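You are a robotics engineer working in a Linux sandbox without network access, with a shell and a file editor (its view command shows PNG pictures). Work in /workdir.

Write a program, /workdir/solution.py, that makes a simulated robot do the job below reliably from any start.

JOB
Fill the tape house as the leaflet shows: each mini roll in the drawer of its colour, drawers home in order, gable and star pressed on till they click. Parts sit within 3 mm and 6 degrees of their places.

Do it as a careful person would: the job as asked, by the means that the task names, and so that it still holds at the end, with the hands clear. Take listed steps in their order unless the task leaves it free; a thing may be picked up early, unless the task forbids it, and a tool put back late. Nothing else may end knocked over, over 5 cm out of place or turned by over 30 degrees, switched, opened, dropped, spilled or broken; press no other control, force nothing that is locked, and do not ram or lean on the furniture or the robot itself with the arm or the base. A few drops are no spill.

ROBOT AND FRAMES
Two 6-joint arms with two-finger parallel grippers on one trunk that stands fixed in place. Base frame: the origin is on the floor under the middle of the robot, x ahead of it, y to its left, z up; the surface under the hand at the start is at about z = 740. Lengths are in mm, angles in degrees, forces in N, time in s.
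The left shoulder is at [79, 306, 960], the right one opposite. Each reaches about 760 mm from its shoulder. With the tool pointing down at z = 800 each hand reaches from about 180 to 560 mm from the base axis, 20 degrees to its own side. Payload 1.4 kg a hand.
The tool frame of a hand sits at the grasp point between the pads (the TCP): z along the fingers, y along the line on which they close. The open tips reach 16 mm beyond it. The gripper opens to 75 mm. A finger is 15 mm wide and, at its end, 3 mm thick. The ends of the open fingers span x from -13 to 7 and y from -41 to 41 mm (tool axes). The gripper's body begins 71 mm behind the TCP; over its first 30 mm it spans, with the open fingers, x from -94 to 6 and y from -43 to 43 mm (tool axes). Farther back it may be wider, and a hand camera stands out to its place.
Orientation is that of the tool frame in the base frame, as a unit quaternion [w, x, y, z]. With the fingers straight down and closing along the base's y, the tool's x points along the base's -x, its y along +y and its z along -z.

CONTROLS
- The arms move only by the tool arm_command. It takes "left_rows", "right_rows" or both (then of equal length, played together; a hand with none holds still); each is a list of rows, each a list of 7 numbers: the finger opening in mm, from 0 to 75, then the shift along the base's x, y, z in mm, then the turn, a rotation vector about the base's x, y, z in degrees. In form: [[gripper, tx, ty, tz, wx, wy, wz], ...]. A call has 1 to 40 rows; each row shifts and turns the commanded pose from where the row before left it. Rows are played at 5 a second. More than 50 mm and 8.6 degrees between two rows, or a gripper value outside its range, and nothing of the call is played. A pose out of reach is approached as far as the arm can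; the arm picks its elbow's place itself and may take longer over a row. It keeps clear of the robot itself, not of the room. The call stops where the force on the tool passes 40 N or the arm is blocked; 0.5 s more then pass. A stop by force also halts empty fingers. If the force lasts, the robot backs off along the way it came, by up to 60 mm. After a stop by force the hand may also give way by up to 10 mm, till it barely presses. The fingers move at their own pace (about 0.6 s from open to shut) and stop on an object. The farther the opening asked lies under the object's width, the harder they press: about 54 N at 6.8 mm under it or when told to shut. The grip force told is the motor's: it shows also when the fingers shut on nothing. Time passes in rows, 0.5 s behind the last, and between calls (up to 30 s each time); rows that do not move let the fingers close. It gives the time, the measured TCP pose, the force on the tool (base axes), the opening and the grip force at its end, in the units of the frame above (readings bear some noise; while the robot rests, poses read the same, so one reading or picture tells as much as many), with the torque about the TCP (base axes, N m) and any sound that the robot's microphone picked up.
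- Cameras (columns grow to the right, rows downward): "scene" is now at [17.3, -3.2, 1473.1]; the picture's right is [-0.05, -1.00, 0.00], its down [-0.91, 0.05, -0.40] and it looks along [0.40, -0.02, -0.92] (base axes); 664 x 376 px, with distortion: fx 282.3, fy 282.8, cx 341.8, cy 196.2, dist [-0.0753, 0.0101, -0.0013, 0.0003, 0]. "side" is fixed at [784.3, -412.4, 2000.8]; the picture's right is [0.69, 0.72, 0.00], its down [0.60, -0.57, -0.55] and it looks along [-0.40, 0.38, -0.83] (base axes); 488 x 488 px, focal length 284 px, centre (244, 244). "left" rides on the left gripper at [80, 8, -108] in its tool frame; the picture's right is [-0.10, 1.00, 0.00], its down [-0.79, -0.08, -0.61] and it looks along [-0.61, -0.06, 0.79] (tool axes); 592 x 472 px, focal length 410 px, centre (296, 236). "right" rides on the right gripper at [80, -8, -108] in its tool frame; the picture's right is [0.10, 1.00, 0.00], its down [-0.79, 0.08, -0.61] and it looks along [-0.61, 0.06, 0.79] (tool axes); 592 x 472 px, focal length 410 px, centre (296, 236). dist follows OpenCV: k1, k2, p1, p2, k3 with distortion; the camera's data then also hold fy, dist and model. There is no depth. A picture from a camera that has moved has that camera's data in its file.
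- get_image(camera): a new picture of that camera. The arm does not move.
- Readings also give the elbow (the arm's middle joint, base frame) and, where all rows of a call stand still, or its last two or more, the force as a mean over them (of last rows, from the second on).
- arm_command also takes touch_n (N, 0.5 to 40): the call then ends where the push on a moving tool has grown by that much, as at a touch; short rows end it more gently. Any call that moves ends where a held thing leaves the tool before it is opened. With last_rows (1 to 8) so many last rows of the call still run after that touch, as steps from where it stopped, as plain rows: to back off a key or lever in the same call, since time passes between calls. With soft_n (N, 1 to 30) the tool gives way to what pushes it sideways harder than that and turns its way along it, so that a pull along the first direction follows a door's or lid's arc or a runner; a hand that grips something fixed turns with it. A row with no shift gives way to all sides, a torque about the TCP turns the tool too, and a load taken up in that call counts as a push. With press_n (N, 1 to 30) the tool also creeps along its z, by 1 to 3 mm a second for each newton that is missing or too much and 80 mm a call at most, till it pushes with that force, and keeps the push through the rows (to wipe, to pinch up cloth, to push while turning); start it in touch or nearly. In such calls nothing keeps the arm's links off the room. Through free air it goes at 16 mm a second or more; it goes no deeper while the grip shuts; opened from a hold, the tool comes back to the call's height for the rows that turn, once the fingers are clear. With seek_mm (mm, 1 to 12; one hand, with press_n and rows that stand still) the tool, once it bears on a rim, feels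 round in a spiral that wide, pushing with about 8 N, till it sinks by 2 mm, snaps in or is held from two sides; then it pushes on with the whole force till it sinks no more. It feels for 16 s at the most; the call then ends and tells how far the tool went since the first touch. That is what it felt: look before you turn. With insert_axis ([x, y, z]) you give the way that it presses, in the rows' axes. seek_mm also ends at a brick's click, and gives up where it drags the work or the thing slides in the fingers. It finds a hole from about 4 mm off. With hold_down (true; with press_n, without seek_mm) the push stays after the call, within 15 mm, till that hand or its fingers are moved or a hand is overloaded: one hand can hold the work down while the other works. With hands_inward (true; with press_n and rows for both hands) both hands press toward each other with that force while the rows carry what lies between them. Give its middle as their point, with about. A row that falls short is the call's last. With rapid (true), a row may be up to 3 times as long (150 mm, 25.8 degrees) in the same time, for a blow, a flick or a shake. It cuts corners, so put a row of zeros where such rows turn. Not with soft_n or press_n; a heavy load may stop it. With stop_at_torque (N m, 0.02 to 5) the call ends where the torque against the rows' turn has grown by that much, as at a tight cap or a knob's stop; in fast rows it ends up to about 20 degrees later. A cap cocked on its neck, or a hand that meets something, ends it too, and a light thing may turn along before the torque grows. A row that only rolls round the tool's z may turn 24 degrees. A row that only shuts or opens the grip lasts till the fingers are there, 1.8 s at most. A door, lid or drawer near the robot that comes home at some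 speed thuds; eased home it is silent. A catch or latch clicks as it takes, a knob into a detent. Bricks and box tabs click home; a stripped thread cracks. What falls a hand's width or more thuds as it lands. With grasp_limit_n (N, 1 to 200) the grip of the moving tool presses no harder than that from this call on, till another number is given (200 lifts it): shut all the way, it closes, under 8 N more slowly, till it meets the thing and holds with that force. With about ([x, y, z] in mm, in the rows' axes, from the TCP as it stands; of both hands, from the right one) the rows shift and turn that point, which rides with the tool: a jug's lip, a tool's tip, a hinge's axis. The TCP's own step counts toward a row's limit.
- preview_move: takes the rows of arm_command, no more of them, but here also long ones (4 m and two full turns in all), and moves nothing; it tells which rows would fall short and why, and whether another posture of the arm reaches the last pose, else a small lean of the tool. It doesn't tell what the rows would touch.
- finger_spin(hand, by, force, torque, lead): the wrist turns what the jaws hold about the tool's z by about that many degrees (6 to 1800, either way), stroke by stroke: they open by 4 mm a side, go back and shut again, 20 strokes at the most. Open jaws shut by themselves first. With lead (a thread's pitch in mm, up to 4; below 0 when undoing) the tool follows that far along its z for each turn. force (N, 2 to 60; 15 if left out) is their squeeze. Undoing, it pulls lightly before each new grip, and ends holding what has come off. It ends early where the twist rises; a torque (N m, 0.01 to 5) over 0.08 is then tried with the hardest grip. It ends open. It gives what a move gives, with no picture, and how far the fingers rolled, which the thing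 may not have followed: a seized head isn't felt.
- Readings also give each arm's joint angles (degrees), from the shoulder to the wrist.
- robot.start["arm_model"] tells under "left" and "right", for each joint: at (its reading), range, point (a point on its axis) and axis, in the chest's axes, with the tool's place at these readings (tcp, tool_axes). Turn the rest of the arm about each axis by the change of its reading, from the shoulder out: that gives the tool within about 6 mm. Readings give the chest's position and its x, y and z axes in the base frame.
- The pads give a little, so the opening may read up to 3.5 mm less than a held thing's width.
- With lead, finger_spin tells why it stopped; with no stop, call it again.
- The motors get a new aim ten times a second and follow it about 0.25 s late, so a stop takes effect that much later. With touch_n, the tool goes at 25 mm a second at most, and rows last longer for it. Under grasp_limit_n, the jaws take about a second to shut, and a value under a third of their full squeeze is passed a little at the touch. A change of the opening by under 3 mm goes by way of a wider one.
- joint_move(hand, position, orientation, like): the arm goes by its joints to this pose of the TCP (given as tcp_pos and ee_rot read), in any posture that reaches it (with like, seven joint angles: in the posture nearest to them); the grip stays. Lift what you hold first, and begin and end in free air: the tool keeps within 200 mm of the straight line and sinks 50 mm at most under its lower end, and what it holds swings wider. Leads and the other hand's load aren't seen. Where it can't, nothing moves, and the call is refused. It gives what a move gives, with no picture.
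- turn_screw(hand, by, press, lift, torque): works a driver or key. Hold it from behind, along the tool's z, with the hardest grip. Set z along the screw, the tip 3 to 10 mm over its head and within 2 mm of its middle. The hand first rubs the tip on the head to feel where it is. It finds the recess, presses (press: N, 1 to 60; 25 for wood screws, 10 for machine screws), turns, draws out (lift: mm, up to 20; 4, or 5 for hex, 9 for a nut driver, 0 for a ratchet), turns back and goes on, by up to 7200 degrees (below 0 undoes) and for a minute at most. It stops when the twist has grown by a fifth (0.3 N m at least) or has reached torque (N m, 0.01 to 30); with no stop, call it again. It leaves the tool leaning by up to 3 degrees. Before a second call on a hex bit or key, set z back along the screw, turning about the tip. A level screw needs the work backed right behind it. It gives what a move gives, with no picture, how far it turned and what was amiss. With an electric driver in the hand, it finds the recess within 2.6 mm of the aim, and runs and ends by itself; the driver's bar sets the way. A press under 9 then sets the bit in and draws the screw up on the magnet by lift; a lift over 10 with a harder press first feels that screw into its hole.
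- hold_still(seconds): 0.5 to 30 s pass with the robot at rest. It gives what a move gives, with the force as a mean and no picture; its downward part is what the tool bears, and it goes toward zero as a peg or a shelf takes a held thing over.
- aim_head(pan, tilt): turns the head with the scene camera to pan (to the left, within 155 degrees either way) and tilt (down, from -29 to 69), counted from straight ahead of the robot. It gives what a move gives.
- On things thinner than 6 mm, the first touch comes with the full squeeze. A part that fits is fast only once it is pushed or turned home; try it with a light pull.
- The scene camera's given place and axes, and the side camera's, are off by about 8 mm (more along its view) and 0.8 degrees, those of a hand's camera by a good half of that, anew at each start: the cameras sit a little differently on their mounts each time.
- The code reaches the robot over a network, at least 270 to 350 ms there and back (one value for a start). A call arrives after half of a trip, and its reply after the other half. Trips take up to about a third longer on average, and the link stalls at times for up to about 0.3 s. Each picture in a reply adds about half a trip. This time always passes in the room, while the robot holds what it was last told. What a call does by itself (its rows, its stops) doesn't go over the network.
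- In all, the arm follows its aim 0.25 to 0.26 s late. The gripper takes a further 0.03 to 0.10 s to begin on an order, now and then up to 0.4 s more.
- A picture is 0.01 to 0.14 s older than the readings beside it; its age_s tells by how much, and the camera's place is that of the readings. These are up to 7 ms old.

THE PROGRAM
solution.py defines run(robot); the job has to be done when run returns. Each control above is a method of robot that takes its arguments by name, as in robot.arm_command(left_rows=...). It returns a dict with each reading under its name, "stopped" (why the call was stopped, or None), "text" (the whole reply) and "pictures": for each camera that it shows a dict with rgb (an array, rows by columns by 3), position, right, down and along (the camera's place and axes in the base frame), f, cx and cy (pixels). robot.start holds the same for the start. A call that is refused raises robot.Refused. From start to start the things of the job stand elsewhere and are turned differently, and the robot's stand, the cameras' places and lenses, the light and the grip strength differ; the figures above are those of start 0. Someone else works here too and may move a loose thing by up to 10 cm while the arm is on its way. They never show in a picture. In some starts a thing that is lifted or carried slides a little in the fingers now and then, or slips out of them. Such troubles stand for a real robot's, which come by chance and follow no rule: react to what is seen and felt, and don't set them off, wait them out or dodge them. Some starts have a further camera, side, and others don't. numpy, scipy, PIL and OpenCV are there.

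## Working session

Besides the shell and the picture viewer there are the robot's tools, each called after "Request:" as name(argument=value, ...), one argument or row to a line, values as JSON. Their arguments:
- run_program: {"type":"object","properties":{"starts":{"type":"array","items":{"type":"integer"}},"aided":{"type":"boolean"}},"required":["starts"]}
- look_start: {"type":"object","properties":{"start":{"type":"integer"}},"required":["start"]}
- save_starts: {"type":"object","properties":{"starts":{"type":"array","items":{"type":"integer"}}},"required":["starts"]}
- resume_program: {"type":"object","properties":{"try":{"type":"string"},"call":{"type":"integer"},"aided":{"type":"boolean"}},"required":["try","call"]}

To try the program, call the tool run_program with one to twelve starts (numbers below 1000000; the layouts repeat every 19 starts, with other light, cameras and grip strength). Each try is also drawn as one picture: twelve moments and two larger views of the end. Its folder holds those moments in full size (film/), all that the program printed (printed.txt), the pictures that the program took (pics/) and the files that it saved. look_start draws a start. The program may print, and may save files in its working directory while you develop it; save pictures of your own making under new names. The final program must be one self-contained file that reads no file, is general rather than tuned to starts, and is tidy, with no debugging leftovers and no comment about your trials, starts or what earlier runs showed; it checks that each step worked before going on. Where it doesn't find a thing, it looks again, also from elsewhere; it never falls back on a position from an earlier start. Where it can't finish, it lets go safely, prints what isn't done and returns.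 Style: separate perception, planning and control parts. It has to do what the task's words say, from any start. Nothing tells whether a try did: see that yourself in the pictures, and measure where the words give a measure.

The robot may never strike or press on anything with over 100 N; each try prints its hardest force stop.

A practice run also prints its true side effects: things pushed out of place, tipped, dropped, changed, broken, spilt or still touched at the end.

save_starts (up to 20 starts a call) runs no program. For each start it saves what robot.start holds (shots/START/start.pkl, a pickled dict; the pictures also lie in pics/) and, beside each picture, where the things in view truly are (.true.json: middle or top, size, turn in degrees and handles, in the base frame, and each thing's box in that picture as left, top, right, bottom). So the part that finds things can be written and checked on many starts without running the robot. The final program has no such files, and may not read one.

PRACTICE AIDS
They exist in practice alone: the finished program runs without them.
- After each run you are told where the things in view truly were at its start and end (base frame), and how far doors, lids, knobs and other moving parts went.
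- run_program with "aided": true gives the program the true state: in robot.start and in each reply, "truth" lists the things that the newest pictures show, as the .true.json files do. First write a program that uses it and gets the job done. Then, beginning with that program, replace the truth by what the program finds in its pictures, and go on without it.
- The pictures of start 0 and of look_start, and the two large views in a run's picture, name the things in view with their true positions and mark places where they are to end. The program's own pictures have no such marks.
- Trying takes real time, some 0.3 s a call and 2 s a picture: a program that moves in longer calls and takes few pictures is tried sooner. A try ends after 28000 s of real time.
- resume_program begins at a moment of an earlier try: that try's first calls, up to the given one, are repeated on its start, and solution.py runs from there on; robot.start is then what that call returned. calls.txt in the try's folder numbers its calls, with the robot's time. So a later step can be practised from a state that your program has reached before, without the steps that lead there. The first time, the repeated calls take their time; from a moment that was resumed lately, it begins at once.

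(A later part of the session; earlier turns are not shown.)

View /workdir/v/a.png

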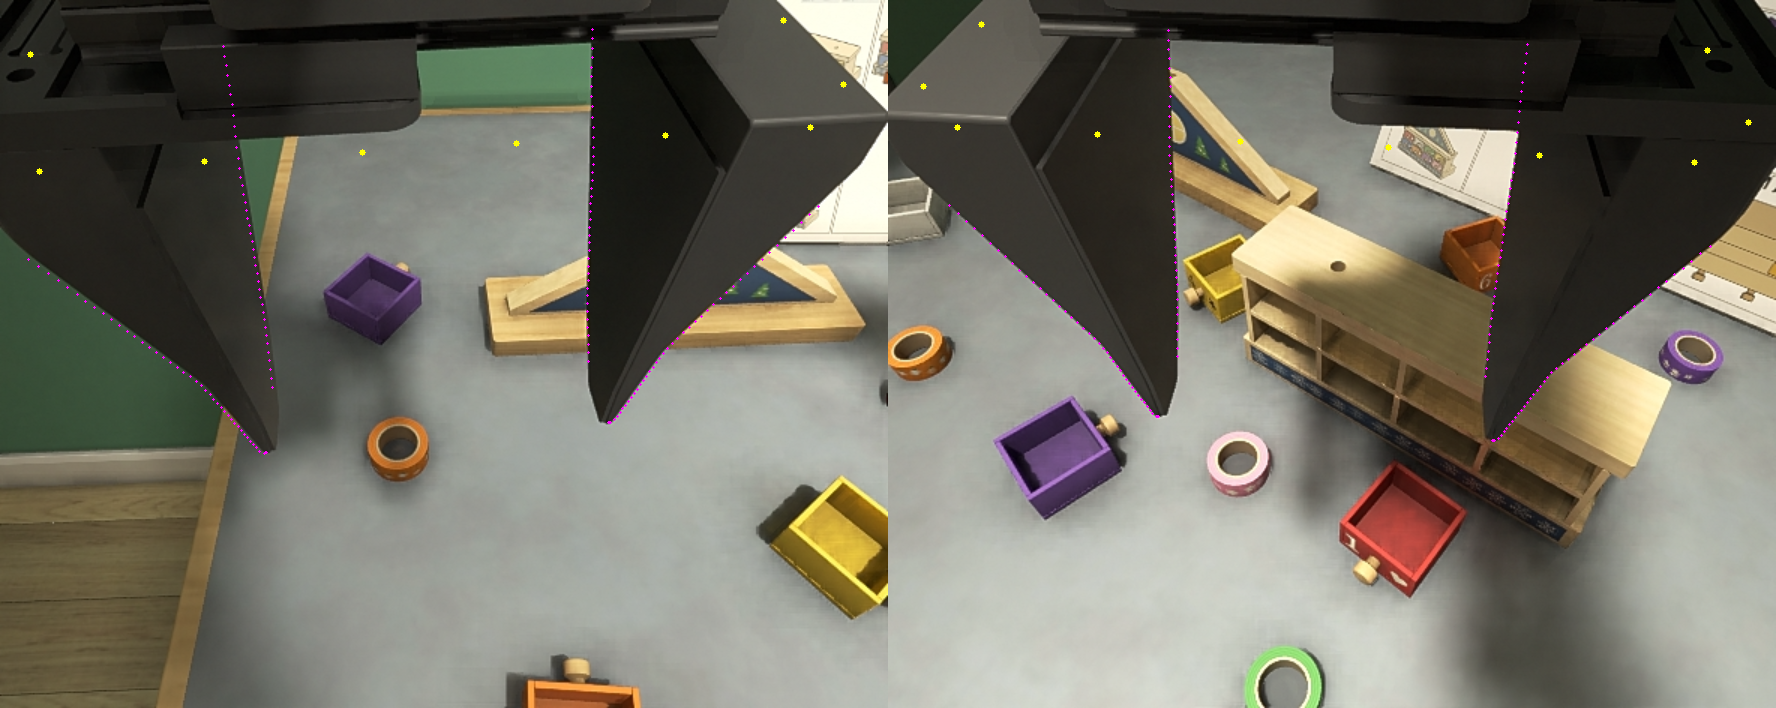

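```bash
cd /workdir; sed -i 's/(4,6,7)/(4,6,5)/; s/        im=cv2.resize(p.rgb/        if not s.support: continue\n        im=cv2.resize(p.rgb/' dev/c3.py; python3 dev/c3.py | cut -c1-150; python3 -c "
import pickle;D=pickle.load(open('dev/ba2.pkl','rb'));print({k:round(float(v),1) for k,v in D[2]['plywood house'].items()})"; cat dev/a6.py | head -20
```

```text
[-3.9 -1.3  1.6 -0.   0.6  0.8] 0.35 0.44 1155
[-2.6 -0.8  1.6  0.3  0.3  0.7] 0.45 0.45 1155
[-2.7  1.1  3.5 -0.1  0.8 -0.1] 0.43 0.29 1155
[-2.1 -0.6 -0.1 -0.2 -0.1  0.5] 0.47 0.1 1155
[-3.  -0.4  1.2 -0.3  0.3  0.6] 0.33 0.33 1155
[-0.3  1.1  0.1  0.2 -0.3 -0.9] 0.45 0.12 1155
         137910 function calls (137908 primitive calls) in 0.915 seconds

   Ordered by: internal time
   List reduced from 165 to 10 due to restriction <10>

   ncalls  tottime  percall  cumtime  percall filename:lineno(function)
      160    0.181    0.001    0.301    0.002 /workdir/dev/src/40_vision.py:43(at)
       40    0.116    0.003    0.492    0.012 /workdir/dev/src/40_vision.py:126(search)
     1800    0.053    0.000    0.053    0.000 {method 'astype' of 'numpy.ndarray' objects}
     5700    0.047    0.000    0.047    0.000 {method 'reduce' of 'numpy.ufunc' objects}
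      200    0.043    0.000    0.114    0.001 /workdir/dev/src/40_vision.py:67(edge_offsets)
      400    0.035    0.000    0.035    0.000 {remap}
      340    0.025    0.000    0.049    0.000 /workdir/dev/src/10_geometry.py:171(hides)
      176    0.023    0.000    0.114    0.001 /workdir/dev/src/40_vision.py:47(sees)


{'bx0': 0.2, 'bx1': 82.5, 'by': 114.4, 'bz': 22.3, 'wy': 108.4, 'pitch': 53.5, 'cw': 49.2, 'ch': 27.3, 'z1': 53.9, 'back': 52.0, 'tx0': -3.6, 'tx1': 52.6, 'ty': 114.5, 'tz0': 81.9, 'tz1': 93.4, 'hx': 24.5, 'hy': 60.1, 'hr': 4.0, 'pz0': 4.2, 'pz1': 18.7, 'py': 110.4}
exec(open('dev/a5.py').read().split("\nif __name__")[0])
P,C,O=gather(['runs/003_start2','runs/005_start2','runs/005_start3','runs/005_start10']);C,T,DIM=pickle.load(open('dev/ba1.pkl','rb'))
def best(run,pts,nrm,n=2):
    sc=[]
    for i in range(len(P)):
        if P[i].run!=run: continue
        Tc=inverse(C[i]);Q=carry(Tc,pts);v=-Q/np.linalg.norm(Q,axis=1)[:,None]
        sc.append(((P[i].is_free(P[i].pixels(Q))*(Q[:,2]>0)*(v@Tc[:3,:3]@nrm)/Q[:,2]**2).sum(),i,Tc))
    return [(P[i],Tc) for s,i,Tc in sorted(sc,key=lambda a:-a[0])[:n]]
if __name__=='__main__':
  ims=[]
  for run,g,s in(('runs/005_start3',(640,290),(610,-240)),('runs/005_start2',(630,230),(620,-290))):
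    ims+=[ortho(p,Tc,(0,0,756),(0,-1,0),(1,0,0),(-g[1]-150,-g[1]+150),(g[0]-70,g[0]+90),2,20) for p,Tc in best(run,box([g[0]],range(g[1]-120,g[1]+120,20),[756,800]),[0,0,1],3)]
    ims+=[ortho(p,Tc,(0,0,756),(0,-1,0),(1,0,0),(-s[1]-100,-s[1]+100),(s[0]-50,s[0]+60),3,20) for p,Tc in best(run,box([s[0]-20,s[0]+20],[s[1]-20,s[1]+20],[756,800]),[0,0,1],3)]
  tile(ims,3)
```

View /workdir/v/a.png

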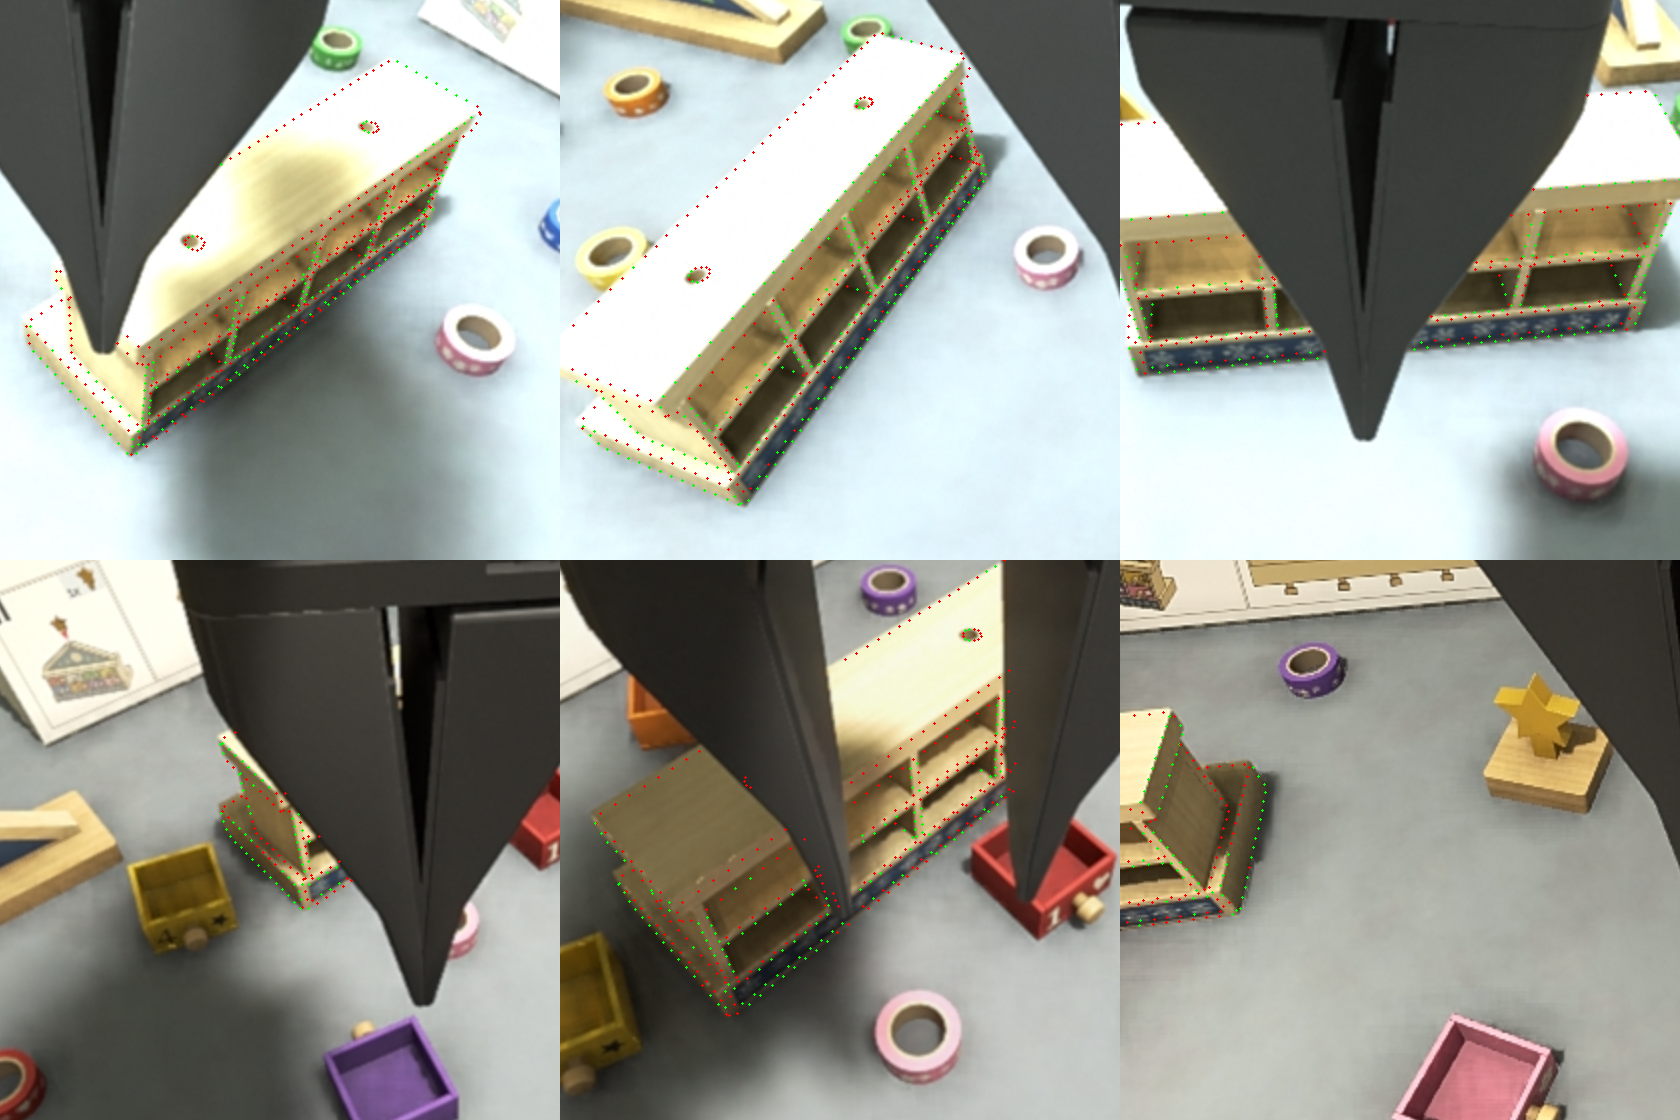

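```bash
cd /workdir; cat > dev/c3.py <<'EOF'
exec(open('/workdir/dev/lib.py').read())
Sighting.search=lambda s:None
for run,idx in(('runs/004_start3',(1,3,13)),('runs/004_start1',(6,)),('runs/005_start3',(0,1,2,3,20,21))):
    P=load(run)
    for i in idx:
        p=P[i]
        if not p.cam: continue
        C=p.cam[0];Ci=inverse(C);mount=Chain(1 if p.hand=='left' else -1,(0,0,960)).mount
        hand=hand_parts(inverse(mount),p.w);T=tpose(p.truth[0]);o=[]
        for dx in(-4,-2,0,2,4):
            s=Sighting(p,HOUSE,Ci@T@shift(dx),np.diag([5,5,2,.5,.5,3])**2,hand);o.append('%s %.2f'%(to_step(inverse(T)@C@s.pose)[:3],s.support))
        print(*o)
print(HOUSE.solids.bounds)
EOF
python3 dev/c3.py | cut -c1-150
```

```text
[-3.5 -1.  -1.6] 0.36 [-3.2 -0.6  1.8] 0.42 [-1.6 -0.7  1.5] 0.40 [ 2.2 -1.1 -0.4] 0.31 [ 3.2 -0.8  1.5] 0.26
[-5.1 -0.7  1.4] 0.41 [-2.9 -0.5  1.9] 0.44 [-0.7 -0.1  0.9] 0.34 [ 2.2 -0.4 -0.8] 0.40 [ 4.2 -0.3 -0.6] 0.25
[-5.2  0.3  1.5] 0.33 [-2.2  0.8  1.7] 0.35 [-3.   1.1  3.6] 0.42 [-2.6  1.1  3.9] 0.44 [1.8 0.6 2.3] 0.32
[-2.7 -0.3 -1.2] 0.32 [-3.  -0.4  2.2] 0.35 [-2.4  0.1  2.5] 0.38 [ 2.  -0.2 -1.2] 0.36 [ 5.1 -0.1 -0.9] 0.23
[-3.6  0.3  1.3] 0.19 [-0.4 -0.5  0.9] 0.57 [-0.1 -0.7  0.3] 0.77 [-0.1 -0.7  0.4] 0.77 [ 5.1 -0.5  0.7] 0.19
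[-3.4  2.1  0.3] 0.20 [-1.1  1.3 -0.2] 0.50 [-0.1  1.  -0.2] 0.43 [ 0.8  0.9 -1.1] 0.33 [ 3.4  0.3 -1.7] 0.19
[-4.1 -1.6 -0.9] 0.29 [-0.1 -1.   0.2] 0.64 [-0.1 -1.   0.1] 0.64 [-0.4 -0.7  0.7] 0.34 [ 4.9 -1.4 -0.3] 0.23
[-2.8  1.4  2.9] 0.45 [-3.   2.1  2.3] 0.40 [-0.4  0.3 -0.4] 0.39 [ 0.9  1.1 -0.9] 0.24 [ 4.7  1.8 -0. ] 0.08
[-5.2 -0.2  1.5] 0.29 [-3.6 -0.5  2.5] 0.48 [-0.3  0.2  0.6] 0.45 [ 1.5  0.2 -1. ] 0.25 [ 3.8 -0.1  0.6] 0.18
[-4.2 -0.8  1.3] 0.44 [-1.8 -0.5  0.2] 0.35 [ 1.4  0.1 -0.8] 0.47 [-0.3  0.1  0.3] 0.32 [3.1 0.  0.5] 0.17
[[  -3.5 -114.5    0. ]
 [  82.5  114.5   94. ]]
```

```bash
cd /workdir; cat > dev/c3.py <<'EOF'
exec(open('/workdir/dev/lib.py').read())
Sighting.search=lambda s:None
rng=np.random.default_rng(0);ims=[]
for run,idx in(('runs/004_start3',(1,3)),('runs/004_start1',(6,)),('runs/005_start3',(1,3,20))):
    P=load(run)
    for i in idx:
        p=P[i]
        C=p.cam[0];Ci=inverse(C);mount=Chain(1 if p.hand=='left' else -1,(0,0,960)).mount
        hand=hand_parts(inverse(mount),p.w);T=tpose(p.truth[0]);best=Sighting(p,HOUSE,Ci@T,np.diag([5,5,5,2,2,3])**2,hand)
        for k in range(90):
            s=Sighting(p,HOUSE,(best.pose if k>30 else Ci@T)@from_step(rng.normal(size=6)*[1.5,1.5,1.5,.7,1,.7]*(k%3)/2),np.diag([5,5,5,2,2,3])**2,hand)
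            if s.evidence>best.evidence: best=s
        s=best;print(to_step(inverse(T)@C@s.pose),'%.2f'%s.support,p.cam[1:3])
        im=cv2.resize(p.rgb[...,::-1],None,fx=2,fy=2);U=s.project(s.shown)[1]
        for u,w in zip(U,s.weights): cv2.circle(im,tuple(np.rint((u+.5)*2-.5).astype(int)),1,(0,255,0) if w>.4 else (0,0,255),-1)
        c=(U.mean(0)*2).astype(int).clip(280,[904,664]);ims.append(im[c[1]-280:c[1]+280,c[0]-280:c[0]+280][::-1,::-1])
tile(ims,3)
EOF
python3 dev/c3.py | cut -c1-150
```

```text
[-3.6 -0.6  2.1 -0.1  1.3  0.2] 0.43 (3, np.float64(0.3606527435633448))
[-3.4 -0.5  3.2  0.4  0.2  0.8] 0.46 (7, np.float64(0.48891667888109547))
[-2.8  0.1  2.9  0.3  0.7  0.2] 0.44 (7, np.float64(0.49154968214420025))
[-0.4  1.8  1.  -0.1  0.5  1. ] 0.67 (1, np.float64(0.5241660819154106))
[-1.5 -1.9 14.8 -1.5  2.6  0.3] 0.67 (3, np.float64(0.3101580597094748))
[-0.4  1.   0.8  0.8 -0.9  0.8] 0.51 (6, np.float64(0.40126140344993527))
```

View /workdir/v/a.png

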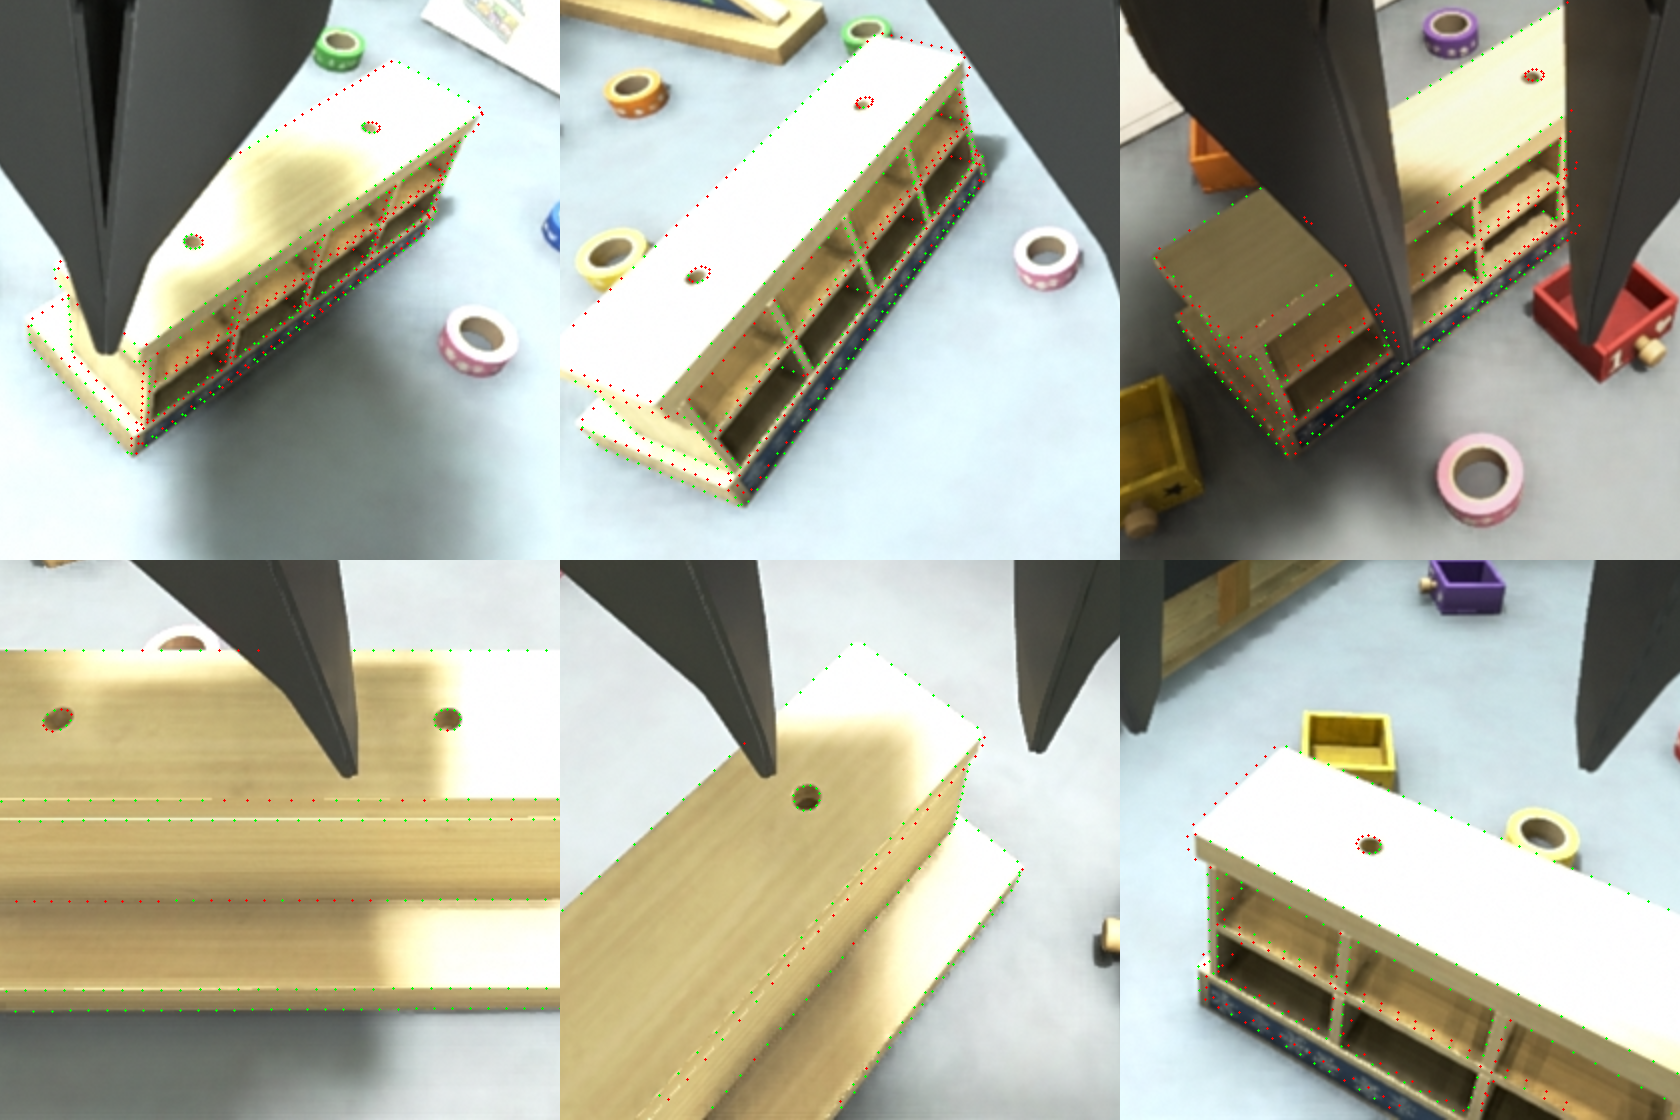

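```bash
cd /workdir; cat > dev/c4.py <<'EOF'
exec(open('/workdir/dev/lib.py').read())
L=[]
for run in('runs/005_start2','runs/005_start3','runs/005_start10','runs/003_start2'):
    for i,p in enumerate(load(run)):
        if not p.cam or not any('house' in t['name'] for t in p.truth): continue
        M=inverse(p.cam[0])@tpose(p.truth[0]);mount=Chain(1 if p.hand=='left' else -1,(0,0,960)).mount
        for y in(-105,105):
            Q=carry(M,box([-4],[y-10,y+10],[0,50,94]));e=inverse(M)[:3,3]-[0,y,50];d=np.linalg.norm(e)
            if p.sees(Q,hand_parts(inverse(mount),p.w)).all() and e[0]<0: L.append((-e[0]/d**2,run,i,y,p.rgb,p.pixels(Q).mean(0),e))
L.sort(key=lambda a:-a[0]);ims=[]
for s,run,i,y,rgb,c,e in L[:6]:
    print(run,i,y,e);ims.append(cv2.resize(cv2.getRectSubPix(rgb,(170,170),tuple(map(float,c))),None,fx=3.6,fy=3.6,interpolation=cv2.INTER_CUBIC)[::-1,::-1,::-1])
tile(ims,3)
EOF
python3 dev/c4.py
```

```text
runs/005_start2 2 105 [-214.   -49.7  143.3]
runs/005_start2 5 105 [-192.5  -41.4  199.7]
runs/005_start2 1 105 [-207.2 -104.6  190.5]
runs/003_start2 8 -105 [-153.    78.   215.1]
runs/003_start2 11 105 [-148.9 -125.7  194.4]
runs/005_start3 19 105 [-162.1  -24.1  236. ]
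```

View /workdir/v/a.png

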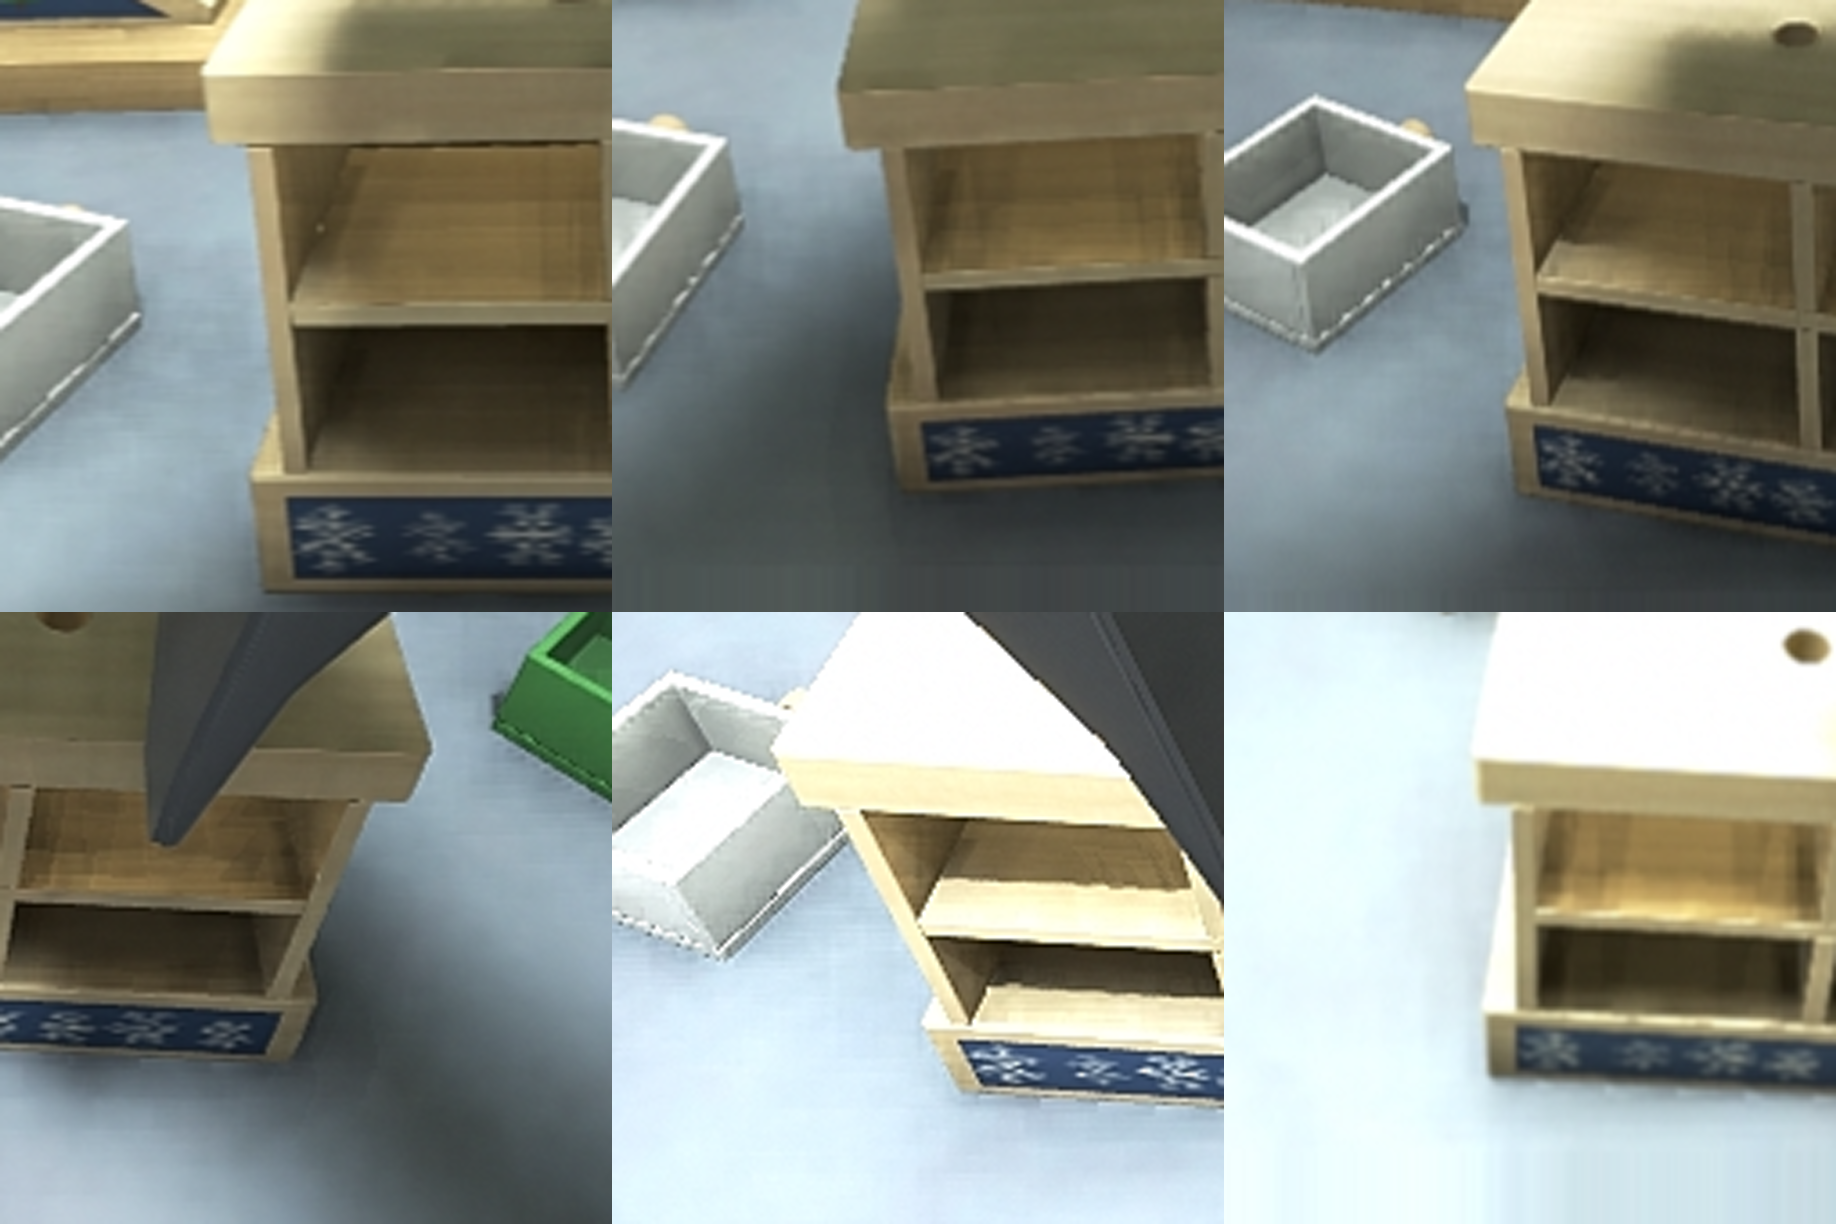

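```bash
cd /workdir; cat > dev/c5.py <<'EOF'
exec(open('dev/a4.py').read().split("\nif __name__")[0])
P,C,O=gather(['runs/003_start2','runs/005_start2','runs/005_start3','runs/005_start10']);D=pickle.load(open('dev/ba2.pkl','rb'));C=D[0];print(len(P),len(C))
keep=[i for i in range(len(P)) if any('house' in o[1] and (lambda e:e[0]<-60 and np.linalg.norm(e)<400)((inverse(D[1][o[0]])@C[i])[:3,3]) for o in O[i])]
P=[P[i] for i in keep];C=[C[i] for i in keep];O=[[(k,n,D[1][k],s) for k,n,T,s in O[i]] for i in keep];print(len(P))
for init in(dict(bx0=-1.5,py=107.5,pz0=2,pz1=18,bz=21,z1=53,tx0=-3,tz0=81),dict(bx0=-2.5,py=107.5,pz0=3,pz1=19,bz=22,z1=54,tx0=-2.5,tz0=82),dict(bx0=-1,py=107.5,pz0=2.5,pz1=19,bz=22,z1=54,tx0=-3.5,tz0=82)):
    DIM={n:dict(D[2][n]) for n in MK};DIM['plywood house'].update(init)
    C2,T,Hc=ba(P,C,O,MK,DIM,(4,4,3,3,2.5,2,2,2,1.5,1.5));sh=mk_house(DIM['plywood house']);ev=0
    for p,c,o in zip(P,C2,O):
        for k,n,_,_ in o:
            if 'house' in n:
                Tc=inverse(c)@T[k];i=p.visible(sh,Tc)
                if len(i)>20: _,u,nn,_=p.lines(sh,Tc,i);of,w=p.edges(u,nn,2);ev+=np.array([(w/(1+of**2)**2).sum(),len(w)])
    print({k:round(float(v),1) for k,v in DIM['plywood house'].items()},'%.3f'%(ev[0]/ev[1]),[to_step(inverse(D[1][k])@T[k])[0].round(1) for k in T if 'house' in [n for o in O for kk,n,_,_ in o if kk==k][0]])
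    pickle.dump((keep,C2,T,DIM),open('dev/ba3_%g.pkl'%init['bx0'],'wb'))
EOF
time python3 dev/c5.py
```

```text
104 104
26
{'little drawer': (34, np.float64(0.24)), 'mini roll': (52, np.float64(0.26)), 'plywood house': (22, np.float64(0.3))}
{'bx0': -1.1, 'bx1': 83.4, 'by': 114.2, 'bz': 22.1, 'wy': 109.1, 'pitch': 53.7, 'cw': 49.4, 'ch': 27.5, 'z1': 55.1, 'back': 52.0, 'tx0': -2.8, 'tx1': 53.3, 'ty': 114.2, 'tz0': 82.1, 'tz1': 93.6, 'hx': 25.3, 'hy': 60.0, 'hr': 4.0, 'pz0': 2.8, 'pz1': 19.1, 'py': 108.7} 0.500 [np.float64(-0.4), np.float64(-2.0), np.float64(-0.9), np.float64(-0.8), np.float64(-1.0)]
{'little drawer': (34, np.float64(0.25)), 'mini roll': (51, np.float64(0.25)), 'plywood house': (22, np.float64(0.29))}
{'bx0': -1.5, 'bx1': 82.8, 'by': 114.3, 'bz': 22.7, 'wy': 109.4, 'pitch': 53.9, 'cw': 49.5, 'ch': 28.0, 'z1': 55.3, 'back': 51.8, 'tx0': -2.7, 'tx1': 53.6, 'ty': 114.4, 'tz0': 81.7, 'tz1': 93.3, 'hx': 25.4, 'hy': 60.0, 'hr': 4.1, 'pz0': 0.4, 'pz1': 16.1, 'py': 108.8} 0.557 [np.float64(-0.2), np.float64(-1.1), np.float64(-0.8), np.float64(-0.8), np.float64(-1.0)]
{'little drawer': (34, np.float64(0.24)), 'mini roll': (52, np.float64(0.25)), 'plywood house': (22, np.float64(0.29))}
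{'bx0': -1.1, 'bx1': 83.0, 'by': 114.2, 'bz': 22.7, 'wy': 109.2, 'pitch': 53.7, 'cw': 49.4, 'ch': 28.6, 'z1': 55.9, 'back': 51.8, 'tx0': -2.7, 'tx1': 53.5, 'ty': 114.3, 'tz0': 82.1, 'tz1': 93.6, 'hx': 25.4, 'hy': 59.9, 'hr': 4.0, 'pz0': 3.8, 'pz1': 22.7, 'py': 108.9} 0.533 [np.float64(-0.7), np.float64(-0.8), np.float64(-1.0), np.float64(-1.2), np.float64(-1.4)]
real	0m34.371s
user	0m25.184s
sys	0m9.280s
```

```bash
cd /workdir/dev; python3 - <<'EOF'
s=open('src/20_shapes.py').read()
a=s.index('def house_shape');b=s.index('def gable_shape')
s=s[:a]+'''def house_shape():
    sides = [-109.4, *(53.8 * k + edge for k in (-1.5, -0.5, 0.5, 1.5) for edge in (-24.85, 24.85)), 109.4]
    base, top = box((-2, 83.3), (-114.4, 114.4), (0, 22.5)), box((-2.7, 53.5), (-114.4, 114.4), (82, 93.7))
    walls = [box((0, 48), sides[k:k + 2], (22.5, 82)) for k in range(0, 10, 2)]
    back, shelf = box((48, 52), (-109.4, 109.4), (22.5, 82)), box((0, 48), (sides[1], sides[-2]), (51, 55))
    holes = [ring_stroke(4.1, (25.4, y), 2, 93.7, 12) for y in (-60, 60)]
    band = outline_strokes(oblong((-108.8, 108.8), (2.5, 19)), 0, -2.0, 6.3)
    return Shape([base, top, back, shelf, *walls], 6.3, lines=holes + band,
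                 bulk=[base, top, box((0, 52), (-109, 109), (22, 82))])


'''+s[b:]
open('src/20_shapes.py','w').write(s)
s=open('src/40_vision.py').read()
s=s.replace('''def edge_grain(slope_x, slope_y, blur):''','''def edge_grain(slope_x, slope_y):''')
s=s.replace('''    return cv2.GaussianBlur(np.dstack([(xx - yy) / strength, 2 * xy / strength]), (0, 0), blur)
''','''    return np.dstack([(xx - yy) / strength, 2 * xy / strength])


def blurred(image, width):
    return cv2.GaussianBlur(image, (0, 0), width)
''')
s=s.replace('''    def grain(self):
        return edge_grain(*self.slopes, 1.8)
''','''    def grains(self):
        """The edge grain, blurred much and little."""
        grain = edge_grain(*self.slopes)
        return blurred(grain, 2.0), blurred(grain, 0.6)
''')
s=s.replace('''        cells = np.rint(pixels).astype(int).clip(0, self.size - 1)
        return image[cells[..., 1], cells[..., 0]]
''','''        return cv2.remap(image, pixels[None].astype(np.float32), None, cv2.INTER_LINEAR)[0]
''')
a=s.index('        dice = np.random');b=s.index('    def refine')
s=s[:a]+'''        dice = np.random.default_rng(0)
        tries = np.vstack([np.zeros(6), 1.3 * dice.normal(size=(int(min(4000, 150 + 40 * width ** 2)), 6))])
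        moves, pixels, wanted = (np.float32(a) for a in (moves.reshape(-1, 6).T, pixels, doubled(normals).ravel()))
        coarse, fine = self.picture.grains
        for grain, scatter in ((coarse, 0.5), (coarse, 0.3), (fine, 0.2), (fine, 0.1), (fine, 0.0)):
            spots = pixels + (np.float32(tries) @ moves).reshape(len(tries), -1, 2)
            fits = cv2.remap(grain, spots, None, cv2.INTER_LINEAR).reshape(len(tries), -1) @ wanted / len(chosen)
            best = tries[np.argsort(0.002 * (tries ** 2).sum(axis=1) - fits)[:12]]
            tries = np.vstack([best, np.repeat(best, 20, axis=0) + scatter * dice.normal(size=(240, 6))])
        self.pose = self.pose @ from_step(root @ best[0])

'''+s[b:]
s=s.replace("return edge_grain(*(slope * clear[..., None] for slope in slopes(tone)), 0.9), corner","return blurred(edge_grain(*(slope * clear[..., None] for slope in slopes(tone))), 0.9), corner")
s=s.replace("cv2.GaussianBlur(picture.tone, (0, 0), 0.35 * self.cell)","blurred(picture.tone, 0.35 * self.cell)").replace("cv2.GaussianBlur(self.rgb.astype(np.float32), (0, 0), 0.7)","blurred(self.rgb.astype(np.float32), 0.7)")
s=s.replace("        self.support = self.evidence = 0.0\n        self.shown","        self.weights = np.zeros(0)\n        self.support = self.evidence = 0.0\n        self.shown")
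s=s.replace("found.append(upright(*spot, TABLE, yaw) @ inverse(self.middle))","found.append(upright(*spot, TABLE, yaw) @ inverse(self.middle))\n                self.last.append(best[rows[k], columns[k]])").replace("        found = []\n","        found = []\n        self.last = []\n")
open('src/40_vision.py','w').write(s)
EOF
cat > c6.py <<'EOF'
# colour + knob statistics
exec(open('/workdir/dev/lib.py').read())
out=[];kn=[];cs=[]
KP=np.flatnonzero(DRAWER.points[:,0]<-25)
TG=box(np.arange(260,800,30),np.arange(-600,600,30),[740])
for run in sorted(glob.glob('runs/00[45]_*')):
    st=int(run.split('start')[1]);import json
    full=max((json.load(open(f))['things'] for f in glob.glob(f'shots/{st}/pics/*.true.json')),key=len)
    ids={}
    for n in('little drawer','mini roll'):
        for k,t in enumerate([t for t in full if t['name']==n]): ids[tuple(t['centre'])]=k
    for i,p in enumerate(load(run)[:22]):
        if not p.cam or p.cam[2]<.38 or p.cam[1]<3: continue
        C=p.cam[0];Ci=inverse(C);mount=Chain(1 if p.hand=='left' else -1,(0,0,960)).mount
        hand=hand_parts(inverse(mount),p.w);scr=hand+[(HOUSE,Ci@tpose(t)) for t in p.truth if 'house' in t['name']]
        Q=carry(Ci,TG);c=p.at(p.rgb,p.pixels(Q[p.sees(Q,scr)])).astype(float);c=c[c.max(1)<250]
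        if len(c)<10: continue
        L=np.log(c+8);wb=np.median(L-L.mean(1,keepdims=True),0)
        hid=p.silhouettes(hand,14)
        if '004' in run and i<8:
          for sh in(ROLL,DRAWER,HOUSE):
            F=FINDERS[sh];cand=F.candidates(p,C,hid,12)
            for c0,sc in zip(cand,F.last): cs.append((NAME[sh],sc,min([gap(c1,tpose(t)) for t in p.truth if KIND[t['name']] is sh for c1 in F.twins(c0)]+[99])<7))
        for t in p.truth:
            if tuple(t['centre']) not in ids: continue
            sh=KIND[t['name']];s=Sighting(p,sh,Ci@tpose(t),np.diag([1,1,1,.3,.3,1])**2,scr)
            if s.support<.45 or s.share<.3 or np.linalg.norm(s.pose[:3,3])>600: continue
            col=s.colour()
            if col is not None: out.append((st,NAME[sh],ids[tuple(t['centre'])],col,wb,np.median(L.mean(1))))
            if sh is DRAWER:
                row=[]
                for k in range(4):
                    M=s.pose@turn('z',90.*k);Pn=carry(M,sh.points[KP]);u,n,ln=p.lines(Pn,sh.directions[KP]@M[:3,:3].T);v=p.sees(Pn,scr+[(sh,M)])&(ln>.25)
                    e=0
                    if v.any(): o,cl=p.edge_offsets(u[v],n[v],2);e=(cl/(1+o**2)**2).sum()
                    Pn=carry(M,[(-32.5,0,18.5),(-32.5,2.5,18),(-32.5,-2.5,18),(-35.8,0,13),(-35.8,2,15),(-35.8,-2,15)]);v2=p.sees(Pn,scr+[(sh,M)])
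                    kc=np.median(np.log(p.at(p.rgb,p.pixels(Pn[v2]))+8.),0)-wb if v2.any() else np.full(3,np.nan)
                    row.append((v.sum(),e,kc[0]-kc[1],kc[1]-kc[2]))
                kn.append((ids[tuple(t['centre'])],row))
pickle.dump((out,kn,cs),open('dev/c6.pkl','wb'))
EOF
cd ..; time python3 dev/c6.py; python3 - <<'EOF'
import pickle,numpy as np,cv2
np.set_printoptions(precision=2,suppress=True,linewidth=200)
out,kn,cs=pickle.load(open('dev/c6.pkl','rb'))
BGR=[(0,0,220),(150,150,150),(0,160,0),(0,220,220),(220,80,0),(0,130,255),(160,0,130),(200,150,255)]
im=np.full((700,1800,3),255,np.uint8)
for st,n,k,c,wb,l in out:
    c=c-wb;cv2.circle(im,(int(200+(c[0]-c[1])*220+600*(n=='roll')),int(450-(c[1]-c[2])*200)),2,BGR[k],-1)
for k,row in kn:
    for j,(nv,e,a,b) in enumerate(row):
        if a==a: cv2.circle(im,(int(1400+a*300),int(450-b*250)),2,(0,0,255) if j==0 else (200,100,0),-1)
cv2.imwrite('v/a.png',im)
for n in('drawer','roll'):
    print(n,[(np.median([(c-wb)[:2]-(c-wb)[1:] for _,m,j,c,wb,l in out if m==n and j==k] or [[0,0]],0)) for k in range(8)])
R=np.array([r for k,r in kn]);m=R[...,0]>5
print('knob edge true',np.percentile((R[:,0,1]/np.maximum(1,R[:,0,0]))[m[:,0]],[2,10,50,90]),'false',np.percentile((R[:,1:,1]/np.maximum(1,R[:,1:,0]))[m[:,1:]],[50,90,98]),m[:,0].mean())
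print('wood',np.nanpercentile(R[:,0,2:],[5,50,95],axis=0))
for n in('roll','drawer','house'): print(n,'true',np.percentile([s for m,s,t in cs if m==n and t],[2,10,25,50]),'false',np.percentile([s for m,s,t in cs if m==n and not t],[50,75,90,98]))
print([np.median([wb for s,_,_,_,wb,_ in out if s==st],0) for st in sorted({o[0] for o in out})])
EOF
```

```text
Traceback (most recent call last):
  File "/workdir/dev/c6.py", line 2, in <module>
    exec(open('/workdir/dev/lib.py').read())
    ~~~~^^^^^^^^^^^^^^^^^^^^^^^^^^^^^^^^^^^^
  File "<string>", line 3, in <module>
  File "/workdir/dev/src/40_vision.py", line 240, in <module>
    HOUSE: Finder(HOUSE, 94.0, 180, 4.0, 4.0), FULL_HOLDER: Finder(FULL_HOLDER, 16.0, 180, 4.0, 4.0),
           ~~~~~~^^^^^^^^^^^^^^^^^^^^^^^^^^^^
  File "/workdir/dev/src/40_vision.py", line 189, in __init__
    self.middle = shift(*(shape.points[flat].min(axis=0) + shape.points[flat].max(axis=0))[:2] / 2)
                          ~~~~~~~~~~~~~~~~~~~~~~^^^^^^^^
ValueError: zero-size array to reduction operation minimum which has no identity

real	0m1.194s
user	0m0.700s
sys	0m0.221s
Traceback (most recent call last):
  File "<stdin>", line 3, in <module>
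FileNotFoundError: [Errno 2] No such file or directory: 'dev/c6.pkl'
```

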